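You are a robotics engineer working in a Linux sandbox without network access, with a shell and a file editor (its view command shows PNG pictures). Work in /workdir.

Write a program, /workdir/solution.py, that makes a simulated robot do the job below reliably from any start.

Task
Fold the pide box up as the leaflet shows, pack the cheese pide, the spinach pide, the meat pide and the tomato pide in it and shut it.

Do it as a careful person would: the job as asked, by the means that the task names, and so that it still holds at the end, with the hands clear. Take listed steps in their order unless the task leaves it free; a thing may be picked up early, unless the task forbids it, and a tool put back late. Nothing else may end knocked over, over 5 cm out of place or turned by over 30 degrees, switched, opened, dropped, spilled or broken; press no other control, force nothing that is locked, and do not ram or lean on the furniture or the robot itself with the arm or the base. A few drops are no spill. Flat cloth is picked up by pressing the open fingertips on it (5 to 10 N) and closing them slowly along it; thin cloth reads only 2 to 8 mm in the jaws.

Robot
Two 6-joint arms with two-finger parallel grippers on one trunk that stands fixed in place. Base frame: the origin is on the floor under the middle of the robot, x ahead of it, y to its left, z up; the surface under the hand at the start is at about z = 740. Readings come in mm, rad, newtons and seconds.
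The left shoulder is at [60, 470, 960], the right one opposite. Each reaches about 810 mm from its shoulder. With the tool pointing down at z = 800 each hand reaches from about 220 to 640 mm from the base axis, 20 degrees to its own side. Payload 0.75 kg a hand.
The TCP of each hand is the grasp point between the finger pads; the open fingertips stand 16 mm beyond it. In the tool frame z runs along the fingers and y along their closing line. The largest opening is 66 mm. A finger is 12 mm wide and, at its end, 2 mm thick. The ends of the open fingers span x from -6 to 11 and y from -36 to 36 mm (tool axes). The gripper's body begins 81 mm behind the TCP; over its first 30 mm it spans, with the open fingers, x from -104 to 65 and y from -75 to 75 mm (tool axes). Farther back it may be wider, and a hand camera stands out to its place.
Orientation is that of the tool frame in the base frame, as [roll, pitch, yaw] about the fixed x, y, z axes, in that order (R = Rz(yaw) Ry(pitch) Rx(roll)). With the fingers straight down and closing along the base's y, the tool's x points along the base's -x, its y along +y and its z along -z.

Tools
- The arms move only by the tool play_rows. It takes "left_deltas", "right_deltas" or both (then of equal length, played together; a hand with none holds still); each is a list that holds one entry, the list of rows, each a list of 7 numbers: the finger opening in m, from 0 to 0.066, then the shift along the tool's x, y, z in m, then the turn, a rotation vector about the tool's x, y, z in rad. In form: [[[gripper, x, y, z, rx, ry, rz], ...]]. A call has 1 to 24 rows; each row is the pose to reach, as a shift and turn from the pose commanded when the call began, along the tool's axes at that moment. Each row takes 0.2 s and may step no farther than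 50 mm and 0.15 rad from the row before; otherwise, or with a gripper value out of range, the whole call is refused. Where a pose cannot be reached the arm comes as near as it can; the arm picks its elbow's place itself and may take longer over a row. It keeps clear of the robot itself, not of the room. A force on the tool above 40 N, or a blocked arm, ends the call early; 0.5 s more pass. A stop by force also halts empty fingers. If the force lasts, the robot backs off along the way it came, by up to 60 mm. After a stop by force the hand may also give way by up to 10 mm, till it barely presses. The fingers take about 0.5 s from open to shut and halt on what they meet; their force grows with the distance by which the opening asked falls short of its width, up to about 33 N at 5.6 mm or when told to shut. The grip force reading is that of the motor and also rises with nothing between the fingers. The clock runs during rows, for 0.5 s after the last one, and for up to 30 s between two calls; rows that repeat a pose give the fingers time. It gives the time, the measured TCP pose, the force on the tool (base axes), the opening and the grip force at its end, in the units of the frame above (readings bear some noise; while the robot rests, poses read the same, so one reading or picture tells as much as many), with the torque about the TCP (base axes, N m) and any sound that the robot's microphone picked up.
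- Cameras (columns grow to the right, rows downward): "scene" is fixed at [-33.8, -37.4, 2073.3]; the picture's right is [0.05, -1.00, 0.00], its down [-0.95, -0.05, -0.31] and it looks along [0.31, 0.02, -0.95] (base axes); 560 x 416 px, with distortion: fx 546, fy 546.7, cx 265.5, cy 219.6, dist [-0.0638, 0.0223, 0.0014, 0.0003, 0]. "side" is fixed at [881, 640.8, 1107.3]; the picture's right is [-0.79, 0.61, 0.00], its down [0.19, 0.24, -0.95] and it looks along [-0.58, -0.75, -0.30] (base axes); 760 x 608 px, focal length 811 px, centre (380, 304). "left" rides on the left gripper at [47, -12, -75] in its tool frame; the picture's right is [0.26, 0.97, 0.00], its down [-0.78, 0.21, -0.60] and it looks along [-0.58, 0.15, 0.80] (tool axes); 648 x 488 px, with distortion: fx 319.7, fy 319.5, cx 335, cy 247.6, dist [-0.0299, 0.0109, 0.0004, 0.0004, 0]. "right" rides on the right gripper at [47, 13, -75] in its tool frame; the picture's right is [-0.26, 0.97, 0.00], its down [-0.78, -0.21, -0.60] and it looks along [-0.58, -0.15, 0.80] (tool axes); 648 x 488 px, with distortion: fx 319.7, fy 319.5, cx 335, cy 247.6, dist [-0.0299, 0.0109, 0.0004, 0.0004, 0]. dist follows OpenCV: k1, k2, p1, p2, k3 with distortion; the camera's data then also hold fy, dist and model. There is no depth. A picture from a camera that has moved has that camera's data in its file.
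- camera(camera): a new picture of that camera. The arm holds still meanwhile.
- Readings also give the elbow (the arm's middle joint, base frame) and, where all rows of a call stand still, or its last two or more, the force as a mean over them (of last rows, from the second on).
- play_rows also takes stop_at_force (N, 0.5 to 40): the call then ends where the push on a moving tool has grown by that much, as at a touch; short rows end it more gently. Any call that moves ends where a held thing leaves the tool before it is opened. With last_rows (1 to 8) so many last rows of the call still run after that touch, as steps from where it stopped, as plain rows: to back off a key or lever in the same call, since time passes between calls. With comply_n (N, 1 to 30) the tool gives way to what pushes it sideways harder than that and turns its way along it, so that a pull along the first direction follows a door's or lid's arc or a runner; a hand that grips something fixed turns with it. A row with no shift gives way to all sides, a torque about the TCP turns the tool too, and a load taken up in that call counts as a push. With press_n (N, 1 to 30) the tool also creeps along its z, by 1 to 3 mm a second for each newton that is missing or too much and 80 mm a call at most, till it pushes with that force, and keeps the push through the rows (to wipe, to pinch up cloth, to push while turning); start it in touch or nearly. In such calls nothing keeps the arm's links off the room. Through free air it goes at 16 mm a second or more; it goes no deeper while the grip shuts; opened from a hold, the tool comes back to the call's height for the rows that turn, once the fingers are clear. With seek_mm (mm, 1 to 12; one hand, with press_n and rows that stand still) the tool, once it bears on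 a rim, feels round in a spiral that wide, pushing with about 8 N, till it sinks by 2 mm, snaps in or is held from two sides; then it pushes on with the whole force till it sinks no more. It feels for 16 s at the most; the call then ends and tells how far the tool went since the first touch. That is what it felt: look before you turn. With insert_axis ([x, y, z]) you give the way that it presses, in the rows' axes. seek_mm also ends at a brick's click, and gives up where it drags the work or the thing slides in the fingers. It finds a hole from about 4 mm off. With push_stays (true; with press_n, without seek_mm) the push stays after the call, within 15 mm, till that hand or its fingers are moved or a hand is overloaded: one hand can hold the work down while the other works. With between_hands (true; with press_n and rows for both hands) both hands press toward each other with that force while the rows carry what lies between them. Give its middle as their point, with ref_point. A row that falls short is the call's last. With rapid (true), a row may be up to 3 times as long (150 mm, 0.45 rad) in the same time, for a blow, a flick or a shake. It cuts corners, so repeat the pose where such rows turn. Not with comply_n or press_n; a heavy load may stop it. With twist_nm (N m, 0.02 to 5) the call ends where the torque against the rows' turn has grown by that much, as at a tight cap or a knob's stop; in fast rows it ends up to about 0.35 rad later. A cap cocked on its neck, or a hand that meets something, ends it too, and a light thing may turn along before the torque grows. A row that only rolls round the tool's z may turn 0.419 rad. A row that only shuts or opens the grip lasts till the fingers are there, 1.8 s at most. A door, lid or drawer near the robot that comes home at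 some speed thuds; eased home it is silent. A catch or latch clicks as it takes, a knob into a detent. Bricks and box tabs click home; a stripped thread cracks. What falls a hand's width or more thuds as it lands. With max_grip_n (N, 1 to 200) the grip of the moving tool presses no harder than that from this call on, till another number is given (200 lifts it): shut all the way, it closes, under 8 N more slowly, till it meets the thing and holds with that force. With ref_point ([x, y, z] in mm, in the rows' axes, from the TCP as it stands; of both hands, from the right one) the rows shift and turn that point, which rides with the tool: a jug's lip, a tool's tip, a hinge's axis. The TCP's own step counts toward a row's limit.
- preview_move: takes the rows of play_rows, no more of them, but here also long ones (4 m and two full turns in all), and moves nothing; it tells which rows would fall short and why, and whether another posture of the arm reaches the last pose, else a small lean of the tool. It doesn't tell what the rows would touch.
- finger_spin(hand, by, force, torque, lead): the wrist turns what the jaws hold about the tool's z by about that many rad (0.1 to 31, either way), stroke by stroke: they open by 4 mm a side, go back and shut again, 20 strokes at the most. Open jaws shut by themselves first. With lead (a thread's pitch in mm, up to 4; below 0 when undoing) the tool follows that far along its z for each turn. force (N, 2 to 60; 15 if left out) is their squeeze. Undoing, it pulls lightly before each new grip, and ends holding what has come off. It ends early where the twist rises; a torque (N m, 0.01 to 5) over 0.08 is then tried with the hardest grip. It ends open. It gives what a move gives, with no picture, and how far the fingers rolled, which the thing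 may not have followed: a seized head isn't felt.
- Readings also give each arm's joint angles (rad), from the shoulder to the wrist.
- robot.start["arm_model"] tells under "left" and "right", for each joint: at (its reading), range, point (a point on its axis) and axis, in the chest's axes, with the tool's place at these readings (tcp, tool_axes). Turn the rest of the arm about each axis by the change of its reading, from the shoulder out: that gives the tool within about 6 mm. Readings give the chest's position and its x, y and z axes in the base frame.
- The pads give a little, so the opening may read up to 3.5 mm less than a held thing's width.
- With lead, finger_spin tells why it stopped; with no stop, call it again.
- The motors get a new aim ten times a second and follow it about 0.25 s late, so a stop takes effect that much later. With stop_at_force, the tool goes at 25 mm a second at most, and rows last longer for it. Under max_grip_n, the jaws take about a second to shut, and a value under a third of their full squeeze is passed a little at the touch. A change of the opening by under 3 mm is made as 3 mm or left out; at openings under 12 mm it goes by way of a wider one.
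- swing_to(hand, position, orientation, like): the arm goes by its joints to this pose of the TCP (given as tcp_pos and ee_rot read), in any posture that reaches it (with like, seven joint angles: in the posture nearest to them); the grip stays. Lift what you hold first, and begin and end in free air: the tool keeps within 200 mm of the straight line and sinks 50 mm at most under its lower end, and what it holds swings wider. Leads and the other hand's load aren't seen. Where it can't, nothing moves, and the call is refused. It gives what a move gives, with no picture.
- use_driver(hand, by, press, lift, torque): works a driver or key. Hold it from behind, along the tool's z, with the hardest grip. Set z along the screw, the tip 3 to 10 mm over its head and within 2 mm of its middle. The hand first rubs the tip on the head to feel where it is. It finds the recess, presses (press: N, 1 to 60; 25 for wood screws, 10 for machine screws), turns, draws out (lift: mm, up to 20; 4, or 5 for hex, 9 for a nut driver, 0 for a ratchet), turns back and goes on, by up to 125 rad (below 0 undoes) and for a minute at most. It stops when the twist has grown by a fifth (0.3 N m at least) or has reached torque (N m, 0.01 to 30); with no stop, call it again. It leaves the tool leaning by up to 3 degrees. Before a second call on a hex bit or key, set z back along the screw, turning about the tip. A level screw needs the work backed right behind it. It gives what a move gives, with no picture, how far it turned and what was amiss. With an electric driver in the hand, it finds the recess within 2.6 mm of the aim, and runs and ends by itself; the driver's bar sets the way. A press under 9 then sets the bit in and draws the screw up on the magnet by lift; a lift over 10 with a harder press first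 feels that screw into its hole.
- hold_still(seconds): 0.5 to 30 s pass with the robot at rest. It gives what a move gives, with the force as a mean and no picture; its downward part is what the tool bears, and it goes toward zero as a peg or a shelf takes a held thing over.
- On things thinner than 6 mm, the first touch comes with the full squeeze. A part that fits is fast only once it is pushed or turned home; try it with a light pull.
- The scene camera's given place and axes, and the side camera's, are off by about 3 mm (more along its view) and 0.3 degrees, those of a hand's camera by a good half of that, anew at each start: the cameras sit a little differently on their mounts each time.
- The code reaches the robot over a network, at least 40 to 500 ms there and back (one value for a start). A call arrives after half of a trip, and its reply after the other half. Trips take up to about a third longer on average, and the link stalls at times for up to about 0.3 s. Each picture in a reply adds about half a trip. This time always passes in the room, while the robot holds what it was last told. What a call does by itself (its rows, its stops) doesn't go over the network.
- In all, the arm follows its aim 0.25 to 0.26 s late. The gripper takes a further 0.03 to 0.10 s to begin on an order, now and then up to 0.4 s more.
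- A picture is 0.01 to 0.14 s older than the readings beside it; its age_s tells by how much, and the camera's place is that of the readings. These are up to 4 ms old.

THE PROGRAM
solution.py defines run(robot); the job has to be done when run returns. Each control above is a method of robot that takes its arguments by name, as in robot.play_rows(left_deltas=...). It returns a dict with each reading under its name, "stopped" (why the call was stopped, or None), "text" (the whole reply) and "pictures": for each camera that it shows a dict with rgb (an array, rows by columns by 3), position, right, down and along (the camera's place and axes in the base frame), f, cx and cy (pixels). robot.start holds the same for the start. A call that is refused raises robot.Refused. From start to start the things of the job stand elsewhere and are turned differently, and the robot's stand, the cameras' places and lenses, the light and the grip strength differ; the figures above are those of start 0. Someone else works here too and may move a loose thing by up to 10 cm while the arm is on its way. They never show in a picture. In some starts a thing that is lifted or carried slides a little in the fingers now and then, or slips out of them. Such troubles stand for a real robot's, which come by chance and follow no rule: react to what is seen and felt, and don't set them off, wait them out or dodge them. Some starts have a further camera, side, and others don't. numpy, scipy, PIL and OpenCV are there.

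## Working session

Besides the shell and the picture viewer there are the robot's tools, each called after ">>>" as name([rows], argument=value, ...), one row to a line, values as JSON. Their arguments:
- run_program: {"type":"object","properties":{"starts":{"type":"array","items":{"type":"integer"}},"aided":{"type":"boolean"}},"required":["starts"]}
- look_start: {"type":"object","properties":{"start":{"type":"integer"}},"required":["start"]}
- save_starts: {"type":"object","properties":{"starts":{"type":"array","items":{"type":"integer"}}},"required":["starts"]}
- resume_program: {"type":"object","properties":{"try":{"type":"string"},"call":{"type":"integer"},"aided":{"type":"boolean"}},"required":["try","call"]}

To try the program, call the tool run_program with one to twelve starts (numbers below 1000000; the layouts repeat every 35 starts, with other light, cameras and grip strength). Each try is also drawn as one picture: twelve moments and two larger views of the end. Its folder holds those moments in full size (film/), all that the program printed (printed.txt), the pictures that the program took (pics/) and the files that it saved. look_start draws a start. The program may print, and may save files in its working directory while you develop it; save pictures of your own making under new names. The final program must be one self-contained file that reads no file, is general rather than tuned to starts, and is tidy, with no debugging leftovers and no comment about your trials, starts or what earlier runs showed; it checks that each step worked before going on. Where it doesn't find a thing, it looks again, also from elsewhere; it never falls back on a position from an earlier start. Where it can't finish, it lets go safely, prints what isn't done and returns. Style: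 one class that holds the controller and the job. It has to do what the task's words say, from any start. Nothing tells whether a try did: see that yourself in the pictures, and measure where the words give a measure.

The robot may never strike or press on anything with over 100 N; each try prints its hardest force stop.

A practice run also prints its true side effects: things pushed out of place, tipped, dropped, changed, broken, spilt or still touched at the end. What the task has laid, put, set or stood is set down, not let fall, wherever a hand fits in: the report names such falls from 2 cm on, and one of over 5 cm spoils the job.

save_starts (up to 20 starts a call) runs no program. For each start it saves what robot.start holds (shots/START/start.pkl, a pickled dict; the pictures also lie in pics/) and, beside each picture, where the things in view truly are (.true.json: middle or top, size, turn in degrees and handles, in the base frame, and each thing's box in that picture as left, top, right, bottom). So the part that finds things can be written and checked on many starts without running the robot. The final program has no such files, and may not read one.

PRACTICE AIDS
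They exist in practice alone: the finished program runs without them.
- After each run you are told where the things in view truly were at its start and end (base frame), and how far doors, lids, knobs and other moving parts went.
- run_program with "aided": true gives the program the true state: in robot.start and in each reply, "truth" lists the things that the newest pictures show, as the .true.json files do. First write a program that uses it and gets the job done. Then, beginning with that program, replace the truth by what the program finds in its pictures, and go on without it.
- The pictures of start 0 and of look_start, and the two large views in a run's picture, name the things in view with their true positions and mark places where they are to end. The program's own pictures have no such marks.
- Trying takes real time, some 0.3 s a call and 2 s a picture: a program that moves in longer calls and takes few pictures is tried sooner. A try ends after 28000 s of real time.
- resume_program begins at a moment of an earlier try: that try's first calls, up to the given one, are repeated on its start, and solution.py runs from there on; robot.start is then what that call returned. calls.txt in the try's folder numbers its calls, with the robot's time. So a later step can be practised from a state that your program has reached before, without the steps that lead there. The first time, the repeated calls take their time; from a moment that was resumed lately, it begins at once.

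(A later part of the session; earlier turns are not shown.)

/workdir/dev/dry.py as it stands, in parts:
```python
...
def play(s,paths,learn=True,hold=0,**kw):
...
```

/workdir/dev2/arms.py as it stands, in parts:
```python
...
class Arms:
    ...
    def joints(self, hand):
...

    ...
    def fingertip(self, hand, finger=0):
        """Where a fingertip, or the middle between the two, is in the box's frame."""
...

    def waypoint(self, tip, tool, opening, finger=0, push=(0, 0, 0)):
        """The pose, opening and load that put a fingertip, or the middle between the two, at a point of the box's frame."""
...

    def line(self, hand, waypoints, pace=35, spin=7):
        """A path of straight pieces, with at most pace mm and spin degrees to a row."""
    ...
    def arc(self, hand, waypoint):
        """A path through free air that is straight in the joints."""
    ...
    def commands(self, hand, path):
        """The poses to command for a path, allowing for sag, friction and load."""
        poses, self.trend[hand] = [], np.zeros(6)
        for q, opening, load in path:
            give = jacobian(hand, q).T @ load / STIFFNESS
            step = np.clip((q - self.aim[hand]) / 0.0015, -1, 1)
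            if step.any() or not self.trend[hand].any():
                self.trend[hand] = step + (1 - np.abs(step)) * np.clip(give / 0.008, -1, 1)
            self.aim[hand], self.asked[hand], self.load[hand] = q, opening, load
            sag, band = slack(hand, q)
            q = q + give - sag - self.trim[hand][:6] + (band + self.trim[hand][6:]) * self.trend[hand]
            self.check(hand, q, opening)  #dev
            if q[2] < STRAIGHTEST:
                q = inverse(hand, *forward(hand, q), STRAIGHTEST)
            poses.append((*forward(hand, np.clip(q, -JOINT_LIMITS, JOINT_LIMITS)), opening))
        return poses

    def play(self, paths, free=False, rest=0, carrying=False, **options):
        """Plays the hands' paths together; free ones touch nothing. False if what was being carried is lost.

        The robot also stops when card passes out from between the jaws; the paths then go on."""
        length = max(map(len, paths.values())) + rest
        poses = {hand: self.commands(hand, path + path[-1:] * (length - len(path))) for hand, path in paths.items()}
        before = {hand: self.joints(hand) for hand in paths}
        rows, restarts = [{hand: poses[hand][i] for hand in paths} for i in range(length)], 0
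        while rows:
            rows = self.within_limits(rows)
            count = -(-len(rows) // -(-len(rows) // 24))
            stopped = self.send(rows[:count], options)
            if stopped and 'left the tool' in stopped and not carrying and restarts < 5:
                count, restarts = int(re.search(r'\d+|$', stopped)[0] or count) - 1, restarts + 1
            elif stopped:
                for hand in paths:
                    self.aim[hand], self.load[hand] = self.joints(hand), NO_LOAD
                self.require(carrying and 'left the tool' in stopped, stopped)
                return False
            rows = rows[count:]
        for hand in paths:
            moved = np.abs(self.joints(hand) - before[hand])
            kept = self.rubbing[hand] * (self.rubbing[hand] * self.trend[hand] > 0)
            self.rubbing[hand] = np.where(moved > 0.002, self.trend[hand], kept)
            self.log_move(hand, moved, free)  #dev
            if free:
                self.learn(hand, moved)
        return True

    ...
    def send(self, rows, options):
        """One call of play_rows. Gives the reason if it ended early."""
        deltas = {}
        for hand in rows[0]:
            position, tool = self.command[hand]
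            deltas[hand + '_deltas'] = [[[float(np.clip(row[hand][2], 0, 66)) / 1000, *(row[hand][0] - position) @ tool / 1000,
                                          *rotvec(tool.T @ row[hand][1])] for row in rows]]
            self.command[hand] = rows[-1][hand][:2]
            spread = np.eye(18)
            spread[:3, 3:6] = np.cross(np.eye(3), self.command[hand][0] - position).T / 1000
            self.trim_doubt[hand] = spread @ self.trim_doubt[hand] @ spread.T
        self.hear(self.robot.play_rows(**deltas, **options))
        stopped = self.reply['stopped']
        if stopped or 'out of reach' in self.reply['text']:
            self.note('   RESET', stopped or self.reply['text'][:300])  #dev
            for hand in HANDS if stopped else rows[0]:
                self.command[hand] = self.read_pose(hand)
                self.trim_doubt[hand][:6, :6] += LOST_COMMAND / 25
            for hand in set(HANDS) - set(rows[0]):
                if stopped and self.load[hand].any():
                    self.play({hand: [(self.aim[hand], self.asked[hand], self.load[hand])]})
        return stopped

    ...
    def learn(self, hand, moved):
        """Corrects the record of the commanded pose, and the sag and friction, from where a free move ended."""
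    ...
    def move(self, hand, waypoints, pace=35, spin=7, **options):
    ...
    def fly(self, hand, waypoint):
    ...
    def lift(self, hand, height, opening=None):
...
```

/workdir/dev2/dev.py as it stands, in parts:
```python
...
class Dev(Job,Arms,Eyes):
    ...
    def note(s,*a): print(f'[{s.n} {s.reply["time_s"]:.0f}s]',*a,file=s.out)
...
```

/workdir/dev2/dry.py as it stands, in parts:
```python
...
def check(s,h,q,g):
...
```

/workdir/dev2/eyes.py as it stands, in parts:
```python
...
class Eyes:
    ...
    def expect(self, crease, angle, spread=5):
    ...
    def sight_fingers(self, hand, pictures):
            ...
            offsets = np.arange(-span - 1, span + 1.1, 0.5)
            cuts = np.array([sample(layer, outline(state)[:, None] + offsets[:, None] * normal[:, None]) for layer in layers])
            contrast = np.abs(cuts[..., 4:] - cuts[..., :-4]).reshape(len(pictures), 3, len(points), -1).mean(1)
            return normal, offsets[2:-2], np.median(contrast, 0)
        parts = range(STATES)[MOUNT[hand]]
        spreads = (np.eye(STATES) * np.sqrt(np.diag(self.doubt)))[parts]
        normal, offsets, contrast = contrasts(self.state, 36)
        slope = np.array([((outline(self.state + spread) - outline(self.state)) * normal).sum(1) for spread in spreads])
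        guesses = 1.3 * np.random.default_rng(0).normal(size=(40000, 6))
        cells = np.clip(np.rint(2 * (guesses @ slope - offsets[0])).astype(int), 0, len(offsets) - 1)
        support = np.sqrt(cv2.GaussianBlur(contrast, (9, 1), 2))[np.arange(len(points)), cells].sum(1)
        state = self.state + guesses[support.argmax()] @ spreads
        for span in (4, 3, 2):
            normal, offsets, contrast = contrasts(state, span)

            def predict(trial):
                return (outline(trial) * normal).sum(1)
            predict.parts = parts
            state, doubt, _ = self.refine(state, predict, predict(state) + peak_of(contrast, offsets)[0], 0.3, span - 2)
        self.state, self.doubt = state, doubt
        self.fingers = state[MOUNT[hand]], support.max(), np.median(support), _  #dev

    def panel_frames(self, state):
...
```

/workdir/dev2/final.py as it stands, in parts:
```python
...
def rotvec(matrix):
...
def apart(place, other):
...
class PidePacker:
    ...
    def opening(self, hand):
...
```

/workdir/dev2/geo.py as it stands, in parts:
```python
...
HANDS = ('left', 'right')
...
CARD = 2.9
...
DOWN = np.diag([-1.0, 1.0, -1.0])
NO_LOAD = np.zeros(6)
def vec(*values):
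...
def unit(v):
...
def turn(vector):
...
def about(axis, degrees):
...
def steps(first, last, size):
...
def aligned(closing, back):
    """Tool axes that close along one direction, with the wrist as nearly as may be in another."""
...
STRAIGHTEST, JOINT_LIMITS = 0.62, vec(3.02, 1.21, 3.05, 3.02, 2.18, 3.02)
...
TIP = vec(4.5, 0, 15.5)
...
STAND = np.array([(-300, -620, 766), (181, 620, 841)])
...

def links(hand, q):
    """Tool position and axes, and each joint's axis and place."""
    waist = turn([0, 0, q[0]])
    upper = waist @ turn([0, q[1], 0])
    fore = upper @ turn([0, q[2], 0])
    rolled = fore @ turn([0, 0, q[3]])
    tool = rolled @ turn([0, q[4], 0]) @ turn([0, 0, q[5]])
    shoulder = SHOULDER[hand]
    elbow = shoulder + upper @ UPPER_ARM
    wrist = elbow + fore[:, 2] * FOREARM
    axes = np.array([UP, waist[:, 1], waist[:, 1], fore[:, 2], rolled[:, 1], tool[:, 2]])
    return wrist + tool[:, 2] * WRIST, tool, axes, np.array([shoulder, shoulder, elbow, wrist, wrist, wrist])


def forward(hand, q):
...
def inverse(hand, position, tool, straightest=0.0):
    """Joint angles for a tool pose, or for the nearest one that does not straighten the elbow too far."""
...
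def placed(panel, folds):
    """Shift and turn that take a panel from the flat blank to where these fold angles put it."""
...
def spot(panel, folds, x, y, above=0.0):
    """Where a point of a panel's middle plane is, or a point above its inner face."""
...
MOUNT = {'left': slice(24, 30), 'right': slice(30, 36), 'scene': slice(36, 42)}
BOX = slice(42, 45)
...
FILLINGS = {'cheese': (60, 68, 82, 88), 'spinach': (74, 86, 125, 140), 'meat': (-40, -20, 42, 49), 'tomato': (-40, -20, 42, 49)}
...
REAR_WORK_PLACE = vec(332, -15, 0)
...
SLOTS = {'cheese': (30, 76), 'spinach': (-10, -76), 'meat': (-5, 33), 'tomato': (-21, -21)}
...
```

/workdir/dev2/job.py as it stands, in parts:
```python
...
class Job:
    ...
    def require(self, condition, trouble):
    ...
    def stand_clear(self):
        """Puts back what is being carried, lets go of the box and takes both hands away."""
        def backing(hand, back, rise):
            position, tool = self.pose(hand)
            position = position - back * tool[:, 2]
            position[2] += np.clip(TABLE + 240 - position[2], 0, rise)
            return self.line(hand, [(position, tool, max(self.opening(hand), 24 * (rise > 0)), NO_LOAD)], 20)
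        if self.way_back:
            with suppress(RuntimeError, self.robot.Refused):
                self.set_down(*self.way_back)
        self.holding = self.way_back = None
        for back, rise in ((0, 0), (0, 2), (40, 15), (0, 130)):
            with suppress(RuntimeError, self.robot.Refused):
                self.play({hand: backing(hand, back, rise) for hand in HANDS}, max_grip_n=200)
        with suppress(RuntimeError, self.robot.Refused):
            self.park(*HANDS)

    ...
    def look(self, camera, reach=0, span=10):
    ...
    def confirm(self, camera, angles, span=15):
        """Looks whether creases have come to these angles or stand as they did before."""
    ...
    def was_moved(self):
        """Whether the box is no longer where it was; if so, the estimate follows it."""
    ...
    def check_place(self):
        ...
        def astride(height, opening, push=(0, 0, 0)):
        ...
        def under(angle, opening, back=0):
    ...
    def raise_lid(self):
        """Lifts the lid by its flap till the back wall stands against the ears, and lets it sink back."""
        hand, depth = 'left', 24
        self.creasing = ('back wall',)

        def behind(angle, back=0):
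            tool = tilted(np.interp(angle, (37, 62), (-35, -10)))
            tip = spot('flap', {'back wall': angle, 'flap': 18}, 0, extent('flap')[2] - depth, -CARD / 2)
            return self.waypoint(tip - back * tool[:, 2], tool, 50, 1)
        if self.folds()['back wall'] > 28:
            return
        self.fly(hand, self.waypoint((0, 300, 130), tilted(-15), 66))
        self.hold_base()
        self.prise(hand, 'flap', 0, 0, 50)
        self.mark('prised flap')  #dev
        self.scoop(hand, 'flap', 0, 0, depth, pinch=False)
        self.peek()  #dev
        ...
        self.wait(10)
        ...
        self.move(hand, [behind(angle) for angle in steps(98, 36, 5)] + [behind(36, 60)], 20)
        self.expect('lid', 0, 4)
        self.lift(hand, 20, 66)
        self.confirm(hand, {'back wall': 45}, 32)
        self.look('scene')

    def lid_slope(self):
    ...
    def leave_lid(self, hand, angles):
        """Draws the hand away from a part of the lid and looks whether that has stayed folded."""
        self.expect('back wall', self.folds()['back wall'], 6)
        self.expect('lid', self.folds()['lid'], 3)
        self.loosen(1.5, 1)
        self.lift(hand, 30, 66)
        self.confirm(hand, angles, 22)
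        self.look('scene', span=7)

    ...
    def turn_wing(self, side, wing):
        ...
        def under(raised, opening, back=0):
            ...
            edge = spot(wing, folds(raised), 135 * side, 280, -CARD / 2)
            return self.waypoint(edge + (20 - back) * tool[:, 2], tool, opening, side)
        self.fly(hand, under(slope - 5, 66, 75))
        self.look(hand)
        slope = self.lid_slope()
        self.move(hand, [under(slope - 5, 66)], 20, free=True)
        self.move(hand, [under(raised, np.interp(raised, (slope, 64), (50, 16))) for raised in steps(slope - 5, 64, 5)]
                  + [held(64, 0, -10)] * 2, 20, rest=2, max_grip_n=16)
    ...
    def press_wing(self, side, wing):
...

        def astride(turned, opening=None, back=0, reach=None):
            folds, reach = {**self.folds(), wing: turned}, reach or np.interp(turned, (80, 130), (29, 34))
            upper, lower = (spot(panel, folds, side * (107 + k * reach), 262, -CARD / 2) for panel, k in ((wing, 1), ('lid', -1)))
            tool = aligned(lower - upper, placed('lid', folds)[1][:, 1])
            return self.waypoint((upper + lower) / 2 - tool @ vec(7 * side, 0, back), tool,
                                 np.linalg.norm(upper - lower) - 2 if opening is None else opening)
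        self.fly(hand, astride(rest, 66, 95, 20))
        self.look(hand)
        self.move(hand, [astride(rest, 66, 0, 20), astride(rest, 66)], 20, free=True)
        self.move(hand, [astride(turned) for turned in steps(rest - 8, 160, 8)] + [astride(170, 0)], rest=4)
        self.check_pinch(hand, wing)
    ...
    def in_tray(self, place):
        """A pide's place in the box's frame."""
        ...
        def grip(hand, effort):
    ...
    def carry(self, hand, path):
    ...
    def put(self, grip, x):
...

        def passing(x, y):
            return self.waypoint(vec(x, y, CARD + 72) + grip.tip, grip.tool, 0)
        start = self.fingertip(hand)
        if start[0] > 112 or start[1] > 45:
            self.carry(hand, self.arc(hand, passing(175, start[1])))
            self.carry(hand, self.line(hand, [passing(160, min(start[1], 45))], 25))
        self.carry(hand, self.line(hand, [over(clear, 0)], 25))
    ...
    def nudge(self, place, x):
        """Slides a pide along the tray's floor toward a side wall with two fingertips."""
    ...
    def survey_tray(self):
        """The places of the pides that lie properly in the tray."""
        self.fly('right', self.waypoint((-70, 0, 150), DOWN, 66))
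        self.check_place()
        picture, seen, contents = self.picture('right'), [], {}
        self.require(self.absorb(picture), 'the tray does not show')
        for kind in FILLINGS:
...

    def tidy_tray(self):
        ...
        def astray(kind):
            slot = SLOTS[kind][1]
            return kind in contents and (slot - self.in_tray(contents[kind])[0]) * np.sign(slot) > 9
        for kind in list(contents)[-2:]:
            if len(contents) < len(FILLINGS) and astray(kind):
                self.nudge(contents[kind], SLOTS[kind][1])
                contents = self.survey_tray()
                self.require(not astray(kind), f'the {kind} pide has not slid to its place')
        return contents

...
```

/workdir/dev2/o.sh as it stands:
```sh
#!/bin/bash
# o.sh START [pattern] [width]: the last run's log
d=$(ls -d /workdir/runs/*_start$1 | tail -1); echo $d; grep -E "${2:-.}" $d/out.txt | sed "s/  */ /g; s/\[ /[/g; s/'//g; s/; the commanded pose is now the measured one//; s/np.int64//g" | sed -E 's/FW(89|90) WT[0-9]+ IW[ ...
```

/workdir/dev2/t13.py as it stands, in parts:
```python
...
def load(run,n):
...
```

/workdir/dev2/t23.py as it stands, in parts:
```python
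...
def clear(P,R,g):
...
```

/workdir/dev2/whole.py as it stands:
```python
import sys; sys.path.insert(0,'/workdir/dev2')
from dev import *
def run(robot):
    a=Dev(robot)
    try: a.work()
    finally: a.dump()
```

```bash
cd /workdir/dev2; python - <<'E'
s=open('eyes.py').read()
s=s.replace("guesses = 1.3 * np","guesses = 1.5 * np").replace("        self.fingers = state[MOUNT[hand]], support.max(), np.median(support), _  #dev\n","")
open('eyes.py','w').write(s)
s=open('geo.py').read()
s=s.replace('''def links(hand, q):''','''def gripper_corners(opening):
    """The points of the gripper that stick out farthest, in its own axes."""
    half = opening / 2
    fingers = [(x + (root - x) * t, half + 2 + 20 * t, 16 - 62 * t) for t in np.linspace(0, 1, 8) for x, root in ((-1, -27), (10, 21))]
    body = [(x, y, z) for xs, y, zs in (((-104, -55), 22, (-98, -135)), ((45, 65), 24, (-76, -95)),
                                        ((-30, 14), max(52, 42 + half), (-70, -105)), ((5,), half + 40, (-45,)))
            for x in xs for z in zs]
    return np.vstack([np.array(fingers + body) * (1, k, 1) for k in (-1, 1)])


def off_stand(position, tool, opening):
    """The nearest pose in which the gripper clears the robot's stand, mostly by leaning about its fingertips."""
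    corners, tip = gripper_corners(opening) - TIP, position + tool @ TIP
    for _ in range(5):
        beyond = (tip + corners @ tool.T - STAND[1])[:, ::2]
        inside = np.minimum(beyond.max(1), 0)
        room = np.linalg.norm(np.maximum(beyond, 0), axis=1) + inside - 2
        worst = room.argmin()
        if room[worst] > -0.1:
            break
        way = np.insert(unit(np.maximum(beyond[worst] - inside[worst] + 1e-6, 0)), 1, 0)
        lever = np.cross(tool @ corners[worst], way)
        shift = -room[worst] / (1 + lever @ lever / 1000)
        tip, tool = tip + shift * way, turn(lever * shift / 1000) @ tool
    return tip - tool @ TIP, tool


def links(hand, q):''')
open('geo.py','w').write(s)
s=open('arms.py').read()
s=s.replace('''        """The poses to command for a path, allowing for sag, friction and load."""''','''        """The poses to command for a path, allowing for sag, friction and load, and kept to what the arm can do."""''')
s=s.replace('''            q = q + give - sag - self.trim[hand][:6] + (band + self.trim[hand][6:]) * self.trend[hand]
            self.check(hand, q, opening)  #dev
            if q[2] < STRAIGHTEST:
                q = inverse(hand, *forward(hand, q), STRAIGHTEST)
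            poses.append((*forward(hand, np.clip(q, -JOINT_LIMITS, JOINT_LIMITS)), opening))
        return poses
''','''            wanted = q + give - sag - self.trim[hand][:6] + (band + self.trim[hand][6:]) * self.trend[hand]
            self.check(hand, wanted, opening)  #dev
            allowed = np.clip(inverse(hand, *off_stand(*forward(hand, wanted), opening), STRAIGHTEST), -JOINT_LIMITS, JOINT_LIMITS)
            poses.append((*forward(hand, allowed), opening))
        self.aim[hand] = self.aim[hand] + allowed - wanted
        if np.abs(allowed - wanted).max() > 0.004: self.note('   kept within limits', hand, (allowed - wanted) * 1000)  #dev
        return poses
''')
s=s.replace('''            if free:
                self.learn(hand, moved)
''','''            if 'out of reach' in self.reply['text']:
                self.aim[hand] = self.joints(hand)
            elif free:
                self.learn(hand, moved)
''')
s=s.replace("self.note('   RESET', stopped or self.reply['text'][:300])","self.note('   RESET', stopped or [l for l in self.reply['text'].split('\\n') if 'out of reach' in l])")
open('arms.py','w').write(s)
s=open('job.py').read()
s=s.replace('''        self.expect('lid', 0, 4)
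        self.lift(hand, 20, 66)
        self.confirm(hand, {'back wall': 45}, 32)''','''        self.expect('lid', 0, 1)
        self.expect('flap', 21, 4)
        self.lift(hand, 20, 66)
        self.confirm(hand, {'back wall': 42}, 32)''')
s=s.replace('''        """Draws the hand away from a part of the lid and looks whether that has stayed folded."""
        self.expect('back wall', self.folds()['back wall'], 6)
        self.expect('lid', self.folds()['lid'], 3)
''','''        """Draws the hand away from a part of the lid and looks whether that has stayed folded."""
        self.expect('back wall', self.folds()['back wall'], 6)
        self.expect('lid', 0, 1)
        self.expect('flap', 0, 5)
''')
s=s.replace('''            return self.waypoint(edge + (20 - back) * tool[:, 2], tool, opening, side)
        self.fly(hand, under(slope - 5, 66, 75))
        self.look(hand)
        slope = self.lid_slope()
        self.move(hand, [under(slope - 5, 66)], 20, free=True)
        self.move(hand, [under(raised, np.interp(raised, (slope, 64), (50, 16))) for raised in steps(slope - 5, 64, 5)]''','''            return self.waypoint(edge + (np.interp(raised - slope, (-4, 10), (11, 20)) - back) * tool[:, 2], tool, opening, side)
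        self.fly(hand, under(slope - 4, 66, 66))
        self.look(hand)
        slope = self.lid_slope()
        self.move(hand, [under(slope - 4, 66)], 20, free=True)
        self.move(hand, [under(raised, np.interp(raised, (slope, 64), (50, 16))) for raised in steps(slope - 4, 64, 5)]''')
s=s.replace('''        def astride(turned, opening=None, back=0, reach=None):
            folds, reach = {**self.folds(), wing: turned}, reach or np.interp(turned, (80, 130), (29, 34))
            upper, lower = (spot(panel, folds, side * (107 + k * reach), 262, -CARD / 2) for panel, k in ((wing, 1), ('lid', -1)))
            tool = aligned(lower - upper, placed('lid', folds)[1][:, 1])
            return self.waypoint((upper + lower) / 2 - tool @ vec(7 * side, 0, back), tool,
                                 np.linalg.norm(upper - lower) - 2 if opening is None else opening)
        self.fly(hand, astride(rest, 66, 95, 20))
        self.look(hand)
        self.move(hand, [astride(rest, 66, 0, 20), astride(rest, 66)], 20, free=True)
''','''        def astride(turned, opening=None, back=0, reach=None, sunk=0):
            folds, reach = {**self.folds(), wing: turned}, reach or np.interp(turned, (80, 130), (29, 34))
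            upper, lower = (spot(panel, folds, side * (107 + k * reach), 262, -CARD / 2) for panel, k in ((wing, 1), ('lid', -1)))
            _, along, across = placed('lid', folds)[1].T
            tool = aligned(lower - upper, along)
            return self.waypoint((upper + lower) / 2 - tool @ vec(7 * side, 0, back) - sunk * across, tool,
                                 np.linalg.norm(upper - lower) - 2 if opening is None else opening)
        self.fly(hand, astride(rest, 66, 95, 20, 9))
        self.look(hand)
        self.move(hand, [astride(rest, 66, back, 20, sunk) for back, sunk in ((95, 9), (60, 9), (0, 0))] + [astride(rest, 66)],
                  20, free=True)
''')
s=s.replace('''        def passing(x, y):
            return self.waypoint(vec(x, y, CARD + 72) + grip.tip, grip.tool, 0)
        start = self.fingertip(hand)
        if start[0] > 112 or start[1] > 45:
            self.carry(hand, self.arc(hand, passing(175, start[1])))
            self.carry(hand, self.line(hand, [passing(160, min(start[1], 45))], 25))''','''        def passing(x, y, lean=0):
            return self.waypoint(vec(x, y, CARD + 72) + grip.tip, about('y', lean) @ grip.tool, 0)
        start, inward = self.fingertip(hand), np.degrees(np.arcsin(min(0, grip.tool[0, 2])))
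        if start[0] > 112 or start[1] > 45:
            self.carry(hand, self.arc(hand, passing(175, start[1])))
            self.carry(hand, self.line(hand, [passing(160, min(start[1], 45), inward)], 25))''')
open('job.py','w').write(s)
E
python margins.py; ./o.sh 31 | sed -n '/has pide/,/SETBACK/p' | head -14 | cut -c1-150; ./o.sh 61 | sed -n '/has pide/,/SETBACK/p' | head -16 | cut -c1-150
```

```text
fold the far side and  left fold_side:355>hold:223 stand min 0 (e2) second 0 med 12 n<=1: 2
fold the far side and  left fold_side:355>hold:224 stand min 0 (e2) second 0 med 8 n<=1: 5
fold the far side and  left fold_side:369 stand min 4 (e11) second 4 med 8 n<=1: 0
fold the near side and right fold_side:357>prise:273>nip:297 stand min 0 (e29) second 4 med 11 n<=1: 1
fold the near side and right fold_side:357>prise:273>nip:299 stand min 0 (e29) second 4 med 11 n<=1: 1
fold the near side and right fold_side:357>prise:273>nip:301 stand min 1 (e29) second 5 med 11 n<=1: 1
fold the near side and right fold_side:357>prise:273>nip:303 stand min 3 (e29) second 8 med 13 n<=1: 0
fold the near side and right fold_side:357>prise:273>nip:305 stand min 2 (e29) second 7 med 12 n<=1: 0
fold the near side and right fold_side:357>prise:274 stand min 8 (e29) second 12 med 31 n<=1: 0
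fold the near side and right fold_side:358>scoop:325 stand min 0 (e29) second 4 med 21 n<=1: 1
fold the near side and right fold_side:358>scoop:326 stand min 1 (e29) second 8 med 18 n<=1: 1
fold the near side and right fold_side:358>scoop:328 stand min 5 (e29) second 7 med 15 n<=1: 0
fold the near side and right fold_side:358>scoop:330 stand min 4 (e29) second 9 med 18 n<=1: 0
fold the near side and right fold_side:364 stand min 6 (e29) second 9 med 16 n<=1: 0
fold and lock the fron left close_front:381>seat_tabs:436 stand min 0 (e2) second 0 med 14 n<=1: 5
fold and lock the fron left close_front:381>seat_tabs:437 stand min 0 (e2) second 0 med 13 n<=1: 5
fold and lock the fron left close_front:381>seat_tabs:444 stand min 5 (e14) second 5 med 13 n<=1: 0
fold the near back ear left fold_back_ear:471 stand min 0 (e2) second 0 med 4 n<=1: 5
fold the near back ear left fold_back_ear:474 stand min 0 (e37) second 2 med 12 n<=1: 1
fold the near back ear left fold_back_ear:477 stand min 0 (e37) second 0 med 8 n<=1: 2
fold the far wing left fold_wing:527>turn_wing:561>leave_lid:518 elbow min -2 (e37) second -1 med 1 n<=1: 21
fold the near wing left fold_wing:527>turn_wing:551 stand min 4 (e11) second 5 med 11 n<=1: 0
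pack the spinach pide left pack:897>pick:810>grasp:777 q2 min 2 (e37) second 5 med 12 n<=1: 0
pack the spinach pide left pack:897>pick:810>grasp:784 q2 min 1 (e37) second 5 med 14 n<=1: 0
pack the spinach pide left pack:897>pick:808>swivel:792>grasp:777 q2 min 2 (e37) second 5 med 99 n<=1: 0
pack the spinach pide left pack:897>pick:808>swivel:792>grasp:784 q2 min 1 (e37) second 5 med 99 n<=1: 0
[283 542s] has pide left tip [229.6 349.2 14.3] err [1.2 0.8 -0.6] rot [0.3 -0.2 -0. ] F [2. -0.3 -1.1] gap 34.0
[283 542s] 5.0
[284 544s] lifted left tip [228.8 349.4 81.3] err [0.5 1.1 0. ] rot [0.1 -0.3 0.1] F [-0.3 0.3 -0.9] gap 34.0
[285 544s] peek left [327.1 -11.6 1.8] WT88 BW36 FLAP56 nw92 fbe88 fw93 
[285 544s] {name: cheese pide, centre: [546.0, 346.0, 830.0], size: [124.0, 42.0, 22.0], yaw: -83.0, tilt: 0, foot_top_z: [819.0, 841.0]}
[287 548s] lost command left [-0.8 -8.2 22.9 -1. -8.9 0.5]
[289 550s] swept [0. -3. 0.]
[291 557s] set down left tip [32.1 2.1 8.5] err [2.1 -0.2 1.4] rot [-0. -0. 0.2] F [-0.2 -0.1 -0.2] gap 34.0
[292 557s] true cheese [32. 4.5 17. ] yaw 0 tilt 1 box [327.2 -11.5 1.7]
[296 566s] swept [0. -3. 0.]
[297 566s] see right ok 175/0 tip [-70.4 1.9 149.7] moved [0. -0.1 0.1] box [328.5 -9. 1.6] err [1.4 2.5 -0.2] BW35 LID-2 FLAP63 nfe87 nbe81 nw99 fs92
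[297 566s] pide cheese right 0.88 floor 743 [361.5 -3. 5. ] in box [33.2 5.1 3.4] err [4.5 2. 0. ] ([743.0, 765.0], 0)
[297 566s] pide spinach right 0.05 floor 743 [313.5 47. -2. ] in box [-13.5 56.4 -3.6] err [-241.5 -145. -4. ] ([752.0, 773.0], 0)
[297 566s] pide meat right 0.04 floor 743 [427.5 2. -23. ] in box [99.3 8.3 -24.6] err [-137.5 -36. -29. ] ([752.0, 773.0], 0)
[281 550s] has pide left tip [255.7 254.1 14.6] err [0.4 -1.6 0.4] rot [-0. -0.1 -0.1] F [2.3 -1.7 -0.4] gap 35.7
[281 550s] 3.4
[282 552s] lifted left tip [255.2 254.1 82.8] err [-0.1 -1.6 1.6] rot [-0.1 -0.2 -0.2] F [-2.3 -0.2 -1.7] gap 35.7
[283 552s] peek left [328.7 -10.1 0.2] WT86 BW41 FLAP55 nw92 fbe89 fw92 
[283 552s] {name: cheese pide, centre: [584.0, 247.0, 832.0], size: [124.0, 42.0, 22.0], yaw: -88.0, tilt: 0, foot_top_z: [821.0, 842.0]}
[285 556s] lost command left [-0.2 -9.7 20.8 2.8 -6.9 -0.2]
[287 558s] swept [0. -3. 0.]
[289 564s] set down left tip [29.8 0.2 5.7] err [-0.2 -2.2 -1.4] rot [0.1 0. -0.2] F [0.1 -1. -1.8] gap 35.7
[290 564s] true cheese [32.3 1.9 15. ] yaw 0 tilt 0 box [328.7 -10. 0.2]
[294 573s] swept [0. -3. 0.]
[295 573s] see right ok 168/0 tip [-69. -2.4 148.4] moved [-0. 0. -0.] box [331.3 -11. 0.1] err [2.7 -1.1 -0.1] BW40 FLAP61 nfe87 nbe82 nw87 fs93 fbe9
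[295 573s] pide cheese right 0.89 floor 743 [365.3 -9. 2. ] in box [34. 2. 1.9] err [5.3 -2. 0. ] ([743.0, 765.0], 0)
[295 573s] pide spinach right 0.07 floor 743 [320.3 45. -11. ] in box [-10.9 56. -11.1] err [-262.7 -48. -8. ] ([752.0, 773.0], 0)
[295 573s] pide meat right 0.07 floor 743 [320.3 45. -11. ] in box [-10.9 56. -11.1] err [-260.7 106. -12. ] ([752.0, 773.0], 0)
[295 573s] pide tomato right 0.07 floor 743 [320.3 45. -11. ] in box [-10.9 56. -11.1] err [-258.7 260. -7. ] ([752.0, 773.0], 0)
[296 578s] lost command right [0.2 9. -20.1 -4.1 9.3 2.8]
```

```bash
cd /workdir/dev2; ./o.sh 31 | sed -n '/297 566s. pide tomato/,/MARK pack the cheese/p' | grep -v " pide " | cut -c1-170; ./o.sh 61 | sed -n '/296 578s/,/MARK pack the cheese/p' | grep -v " pide "| cut -c1-170; ./o.sh 37 'swept' | head -8
```

```text
[299 570s] swept [0. -3. 0.]
[301 577s] nudged right tip [47.8 6.2 8.8] err [-2.2 1.2 0.9] rot [-0.1 0.2 0.1] F [-5. -6.4 2.3] gap 50.0
[302 579s] lost command right [0.1 -8.9 13.6 1.7 -10.3 0.4]
[303 580s] lost command right [1. 9.5 -17.8 -3.8 11.1 -2.4]
[304 580s] swept [12. -3. 0.]
[304 580s] see scene ok 312/5 box [341.2 -9.8 2. ] err [1.5 1.6 -0.2] BW36 LID-3 FLAP62 nfe87 nbe81 nw99 fs92 fbe91 fw93 | true BW36 nbe92 nw92
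[310 590s] swept [0. 0. 0.]
[311 590s] MARK setback 311 311
[313 593s] swept [0. 0. 0.]
[315 598s] swept [0. -3. 0.]
[316 598s] see right ok 173/0 tip [-71.3 -2.6 147. ] moved [0. -1.1 0.1] box [341.1 -8.8 2.1] err [1.4 2.6 -0.1] BW36 LID-3 FLAP62 nfe87 nbe81 nw99 fs92 fbe91 fw93 | true
[317 602s] lost command right [-2. -7.5 19.8 -0.6 -12.1 0.4]
[318 602s] swept [0. -3. 0.]
[320 608s] nudged right tip [48.4 5. 8.6] err [-1.5 1.4 0.7] rot [-0.3 0.2 -0.1] F [-6. -6.3 1.3] gap 50.0
[321 610s] lost command right [0.5 11.9 -27.6 -0.3 20.4 0.4]
[323 612s] swept [3. -3. 0.]
[324 612s] see right ok 174/0 tip [-73.8 2.2 151. ] moved [-3.1 0.4 0.1] box [344.2 -8.6 2.5] err [1.4 2.7 -0.1] BW36 LID-3 FLAP62 nfe87 nbe81 nw99 fs92 fbe91 fw93 | true
[296 578s] lost command right [0.2 9. -20.1 -4.1 9.3 2.8]
[297 578s] swept [0. -3. 0.]
[299 584s] nudged right tip [49.4 3.3 9.3] err [-0.6 1.4 1.4] rot [0. -0. -0.1] F [-5.8 -7.3 1.5] gap 50.1
[302 588s] swept [12. -3. 0.]
[302 588s] see scene ok 311/5 box [342.4 -13.4 0.3] err [2.3 -2.4 -0.1] BW39 FLAP60 nfe87 nbe82 nw87 fs93 fbe91 fw93 | true BW40 nbe91 nw92
[307 597s] lost command left [-6.9 -14.6 14.2 -5. -6.1 -6.6]
[308 597s] swept [0. 0. 0.]
[309 597s] MARK setback 309 309
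[311 601s] swept [0. 0. 0.]
[313 607s] swept [0. -3. 0.]
[314 607s] see right ok 172/0 tip [-71.9 -1.8 147.5] moved [-0.5 -1.1 0.1] box [343. -12.1 0.4] err [2.8 -1.1 0. ] BW39 FLAP60 nfe87 nbe82 nw87 fs93 ffe88 fbe91 fw93 | tr
/workdir/runs/082_start37
[14 20s] swept [0. 0. 0.]
[16 30s] swept [0. 0. 0.]
[31 43s] swept [-3. 0. 0.]
[61 106s] swept [-3. 21. -1.5]
[67 115s] swept [0. 0. 0.]
[70 120s] swept [0. 0. 0.]
[81 130s] swept [3. 0. 0.]
```

```bash
cd /workdir/runs/082_start37; ls film pics | tr '\n' ' ' | cut -c1-2500; python - <<'E'
import cv2,glob,numpy as np
fs=sorted(glob.glob('pics/*_scene.png')); fs=[f for f in fs if int(f[5:8])>=160]
print(fs)
ims=[cv2.resize(cv2.imread(f)[60:340,60:440],None,fx=1.3,fy=1.3) for f in fs]
for im,f in zip(ims,fs): cv2.putText(im,f[5:8],(5,20),0,.7,(0,0,255),2)
ims=ims[:4]+ims[-4:]
cv2.imwrite('/tmp/f.png',np.vstack([np.hstack(ims[:4]),np.hstack(ims[4:8])]))
E
```

```text
film: 00_0s.png 01_31s.png 02_55s.png 03_112s.png 04_137s.png 05_202s.png 06_275s.png 07_306s.png 08_341s.png 09_426s.png 10_452s.png 11_476s.png  pics: 000_left.json 000_left.png 000_right.json 000_right.png 000_scene.json 000_scene.png 000_side.json 000_side.png 001_scene.json 001_scene.png 004_left.json 004_left.png 005_right.json 005_right.png 007_left.json 007_left.png 008_right.json 008_right.png 011_left.json 011_left.png 012_right.json 012_right.png 014_left.json 014_left.png 015_right.json 015_right.png 016_scene.json 016_scene.png 019_scene.json 019_scene.png 020_left.json 020_left.png 021_right.json 021_right.png 026_scene.json 026_scene.png 027_left.json 027_left.png 028_right.json 028_right.png 030_scene.json 030_scene.png 031_left.json 031_left.png 032_right.json 032_right.png 035_scene.json 035_scene.png 040_right.json 040_right.png 042_right.json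 042_right.png 048_right.json 048_right.png 053_right.json 053_right.png 069_right.json 069_right.png 070_left.json 070_left.png 073_scene.json 073_scene.png 080_scene.json 080_scene.png 081_scene.json 081_scene.png 083_scene.json 083_scene.png 084_left.json 084_left.png 085_right.json 085_right.png 089_scene.json 089_scene.png 090_left.json 090_left.png 091_right.json 091_right.png 094_scene.json 094_scene.png 098_right.json 098_right.png 101_right.json 101_right.png 109_right.json 109_right.png 113_right.json 113_right.png 116_right.json 116_right.png 118_right.json 118_right.png 124_right.json 124_right.png 129_right.json 129_right.png 144_right.json 144_right.png 145_left.json 145_left.png 147_scene.json 147_scene.png 151_right.json 151_right.png 153_right.json 153_right.png 159_right.json 159_right.png 163_right.json 163_right.png 170_right.json 170_right.png 173_right.json 173_right.png 182_right.json 182_right.png 186_right.json 186_right.png 196_scene.json 196_scene.png 197_scene.json 197_scene.png 199_scene.json 199_scene.png 205_scene.json 205_scene.png 206_scene.json 206_scene.png 208_scene.json 208_scene.png 209_left.json 209_left.png 210_right.json 210_right.png 214_scene.json 214_scene.png 215_left.json 215_left.png 216_right.json 216_right.png 218_scene.json 218_scene.png 219_left.json 219_left.png 220_right.json 220_right.png 223_scene.json 223_scene.png 236_right.json 236_right.png 238_right.json 238_right.png 268_right.json 268_right.png 278_scene.json 278_scene.png 279_scene.json 279_scene.png 281_scene.json 281_scene.png 293_scene.json 293_scene.png 294_scene.json 294_scene.png 
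['pics/196_scene.png', 'pics/197_scene.png', 'pics/199_scene.png', 'pics/205_scene.png', 'pics/206_scene.png', 'pics/208_scene.png', 'pics/214_scene.png', 'pics/218_scene.png', 'pics/223_scene.png', 'pics/278_scene.png', 'pics/279_scene.png', 'pics/281_scene.png', 'pics/293_scene.png', 'pics/294_scene.png']
```

View /tmp/f.png

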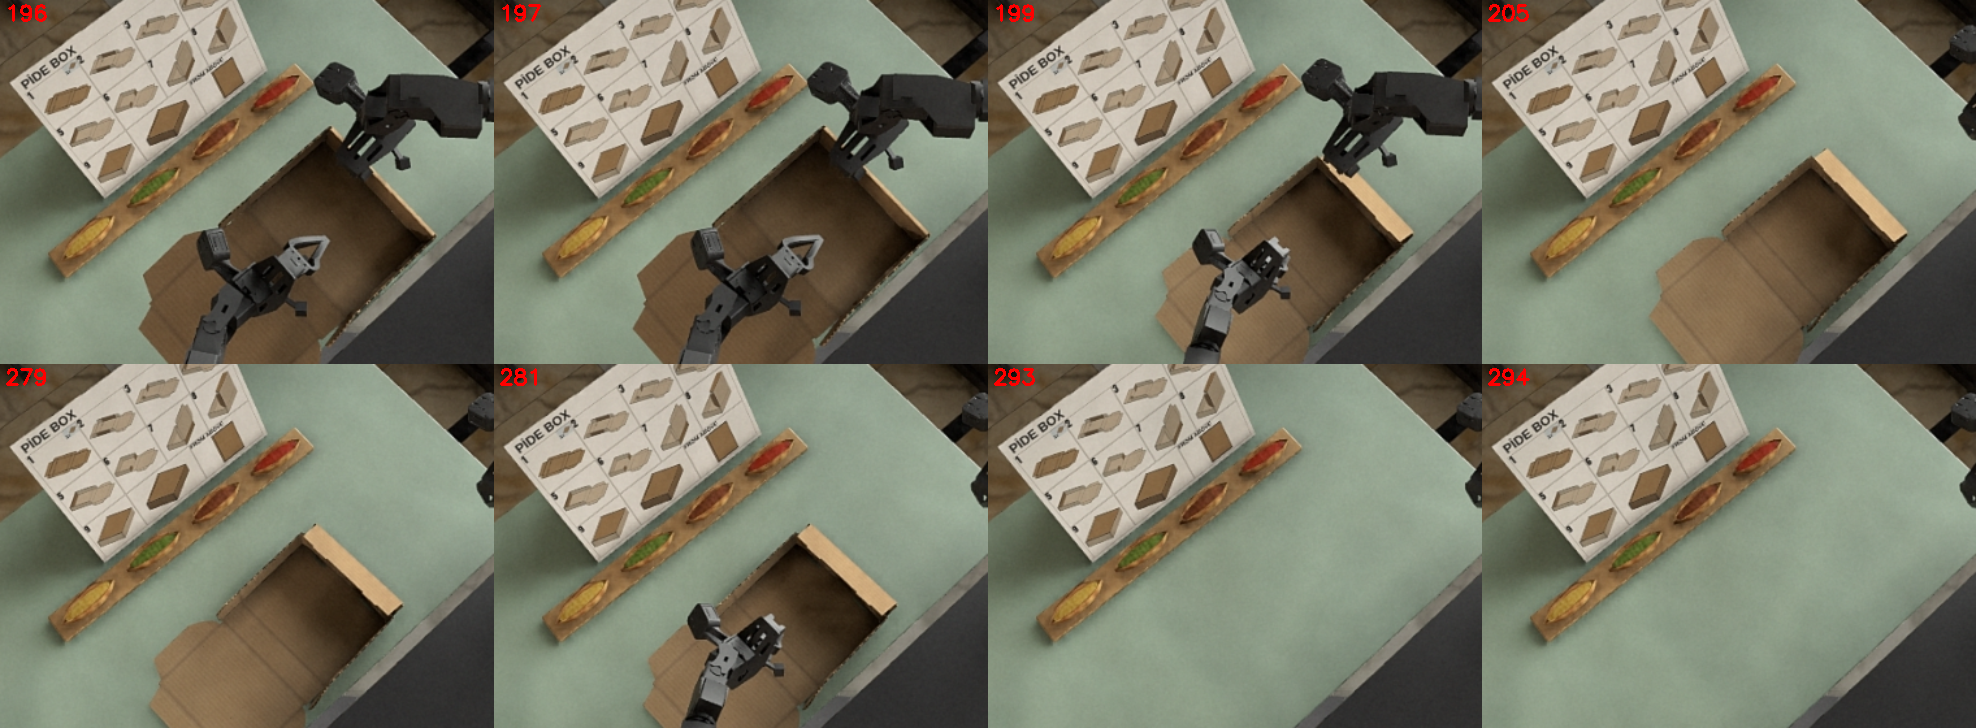

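View /workdir/runs/082_start37/film/11_476s.png

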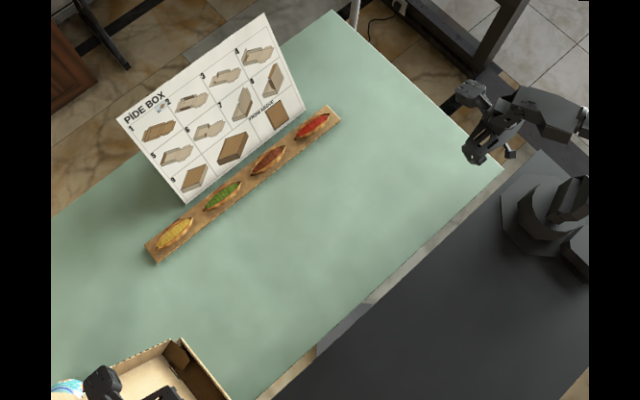

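```bash
cd /workdir/dev2; python - <<'E'
s=open('job.py').read()
s=s.replace('''        def backing(hand, back, rise):''','''        def backing(hand, back, rise, opening):''')
s=s.replace("max(self.opening(hand), 24 * (rise > 0)), NO_LOAD)], 20)","max(self.opening(hand), opening), NO_LOAD)], 20)")
s=s.replace('''        for back, rise in ((0, 0), (0, 2), (40, 15), (0, 130)):
            with suppress(RuntimeError, self.robot.Refused):
                self.play({hand: backing(hand, back, rise) for hand in HANDS}, max_grip_n=200)''','''        for stage in ((0, 0, 0), (0, 2, 28), (15, 5, 42), (25, 10, 56), (0, 130, 66)):
            with suppress(RuntimeError, self.robot.Refused):
                self.play({hand: backing(hand, *stage) for hand in HANDS}, rest=1, max_grip_n=200)''')
s=s.replace('''        self.fly('right', self.waypoint((-70, 0, 150), DOWN, 66))
        self.check_place()
''','''        self.fly('right', self.waypoint((-70, 0, 150), DOWN, 66))
        if self.was_moved():
            self.require(apart(REAR_WORK_PLACE, self.state[BOX]) < 35, 'the box has been moved')
''')
s=s.replace('''            return kind in contents and (slot - self.in_tray(contents[kind])[0]) * np.sign(slot) > 9
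        for kind in list(contents)[-2:]:
            if len(contents) < len(FILLINGS) and astray(kind):
                self.nudge(contents[kind], SLOTS[kind][1])
                contents = self.survey_tray()
                self.require(not astray(kind), f'the {kind} pide has not slid to its place')
''','''            return kind in contents and len(contents) < len(FILLINGS) and (slot - self.in_tray(contents[kind])[0]) * np.sign(slot) > 9
        for kind in list(contents)[-2:]:
            for _ in range(3):
                if astray(kind):
                    self.nudge(contents[kind], SLOTS[kind][1])
                    contents = self.survey_tray()
            self.require(not astray(kind), f'the {kind} pide has not slid to its place')
''')
open('job.py','w').write(s)
E
cp whole.py ../solution.py; python dry.py 33; python dry.py 10; python - <<'E'
from dev import *
from t23 import clear
for P,e,g in (((252.5,-73.1,745),(-2.566,0.091,-3.131),0),((235,-103.4,786.7),(-1.92,0.0,-3.13),0),((190,220,850),(-2.6,0.2,-3.1),66)):
    R=Rotation.from_euler('xyz',e).as_matrix(); p,r=off_stand(vec(*P),R,g)
    print(clear(vec(*P),R,g)[0],clear(p,r,g)[0],p+r@TIP-P-R@TIP,np.degrees(rotvec(r@R.T)))
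E
```

```text
[96 243s]    CHECK left hands 12 line [25, 34, 381, 444]
[111 289s]    CHECK left stand 9 line [25, 34, 471]
[113 295s]    CHECK left stand 10 line [25, 34, 474]
[115 308s]    CHECK left stand 8 line [25, 34, 477]
[147 393s]    CHECK left reach 0.71 line [25, 34, 527, 561, 518]
The box is folded, packed and shut.
time 743.4999999999997 calls 287
[96 244s]    CHECK left hands 12 line [25, 34, 381, 444]
[111 290s]    CHECK left stand 9 line [25, 34, 471]
[113 296s]    CHECK left stand 10 line [25, 34, 474]
[115 308s]    CHECK left stand 8 line [25, 34, 477]
[147 393s]    CHECK left reach 0.71 line [25, 34, 527, 561, 518]
The box is folded, packed and shut.
time 746.0999999999992 calls 287
1.0093495254059235 5.0404455057794735 [ 0.3 -0.  -0. ] [ 0.   1.8 -0.7]
0.0 5.013622674680107 [ 1.3 -0.   0. ] [-0.   1.6 -7.7]
0.0 5.251329403275885 [ 2.4 -0.  -0. ] [-0.  -0.1 -7.1]
```

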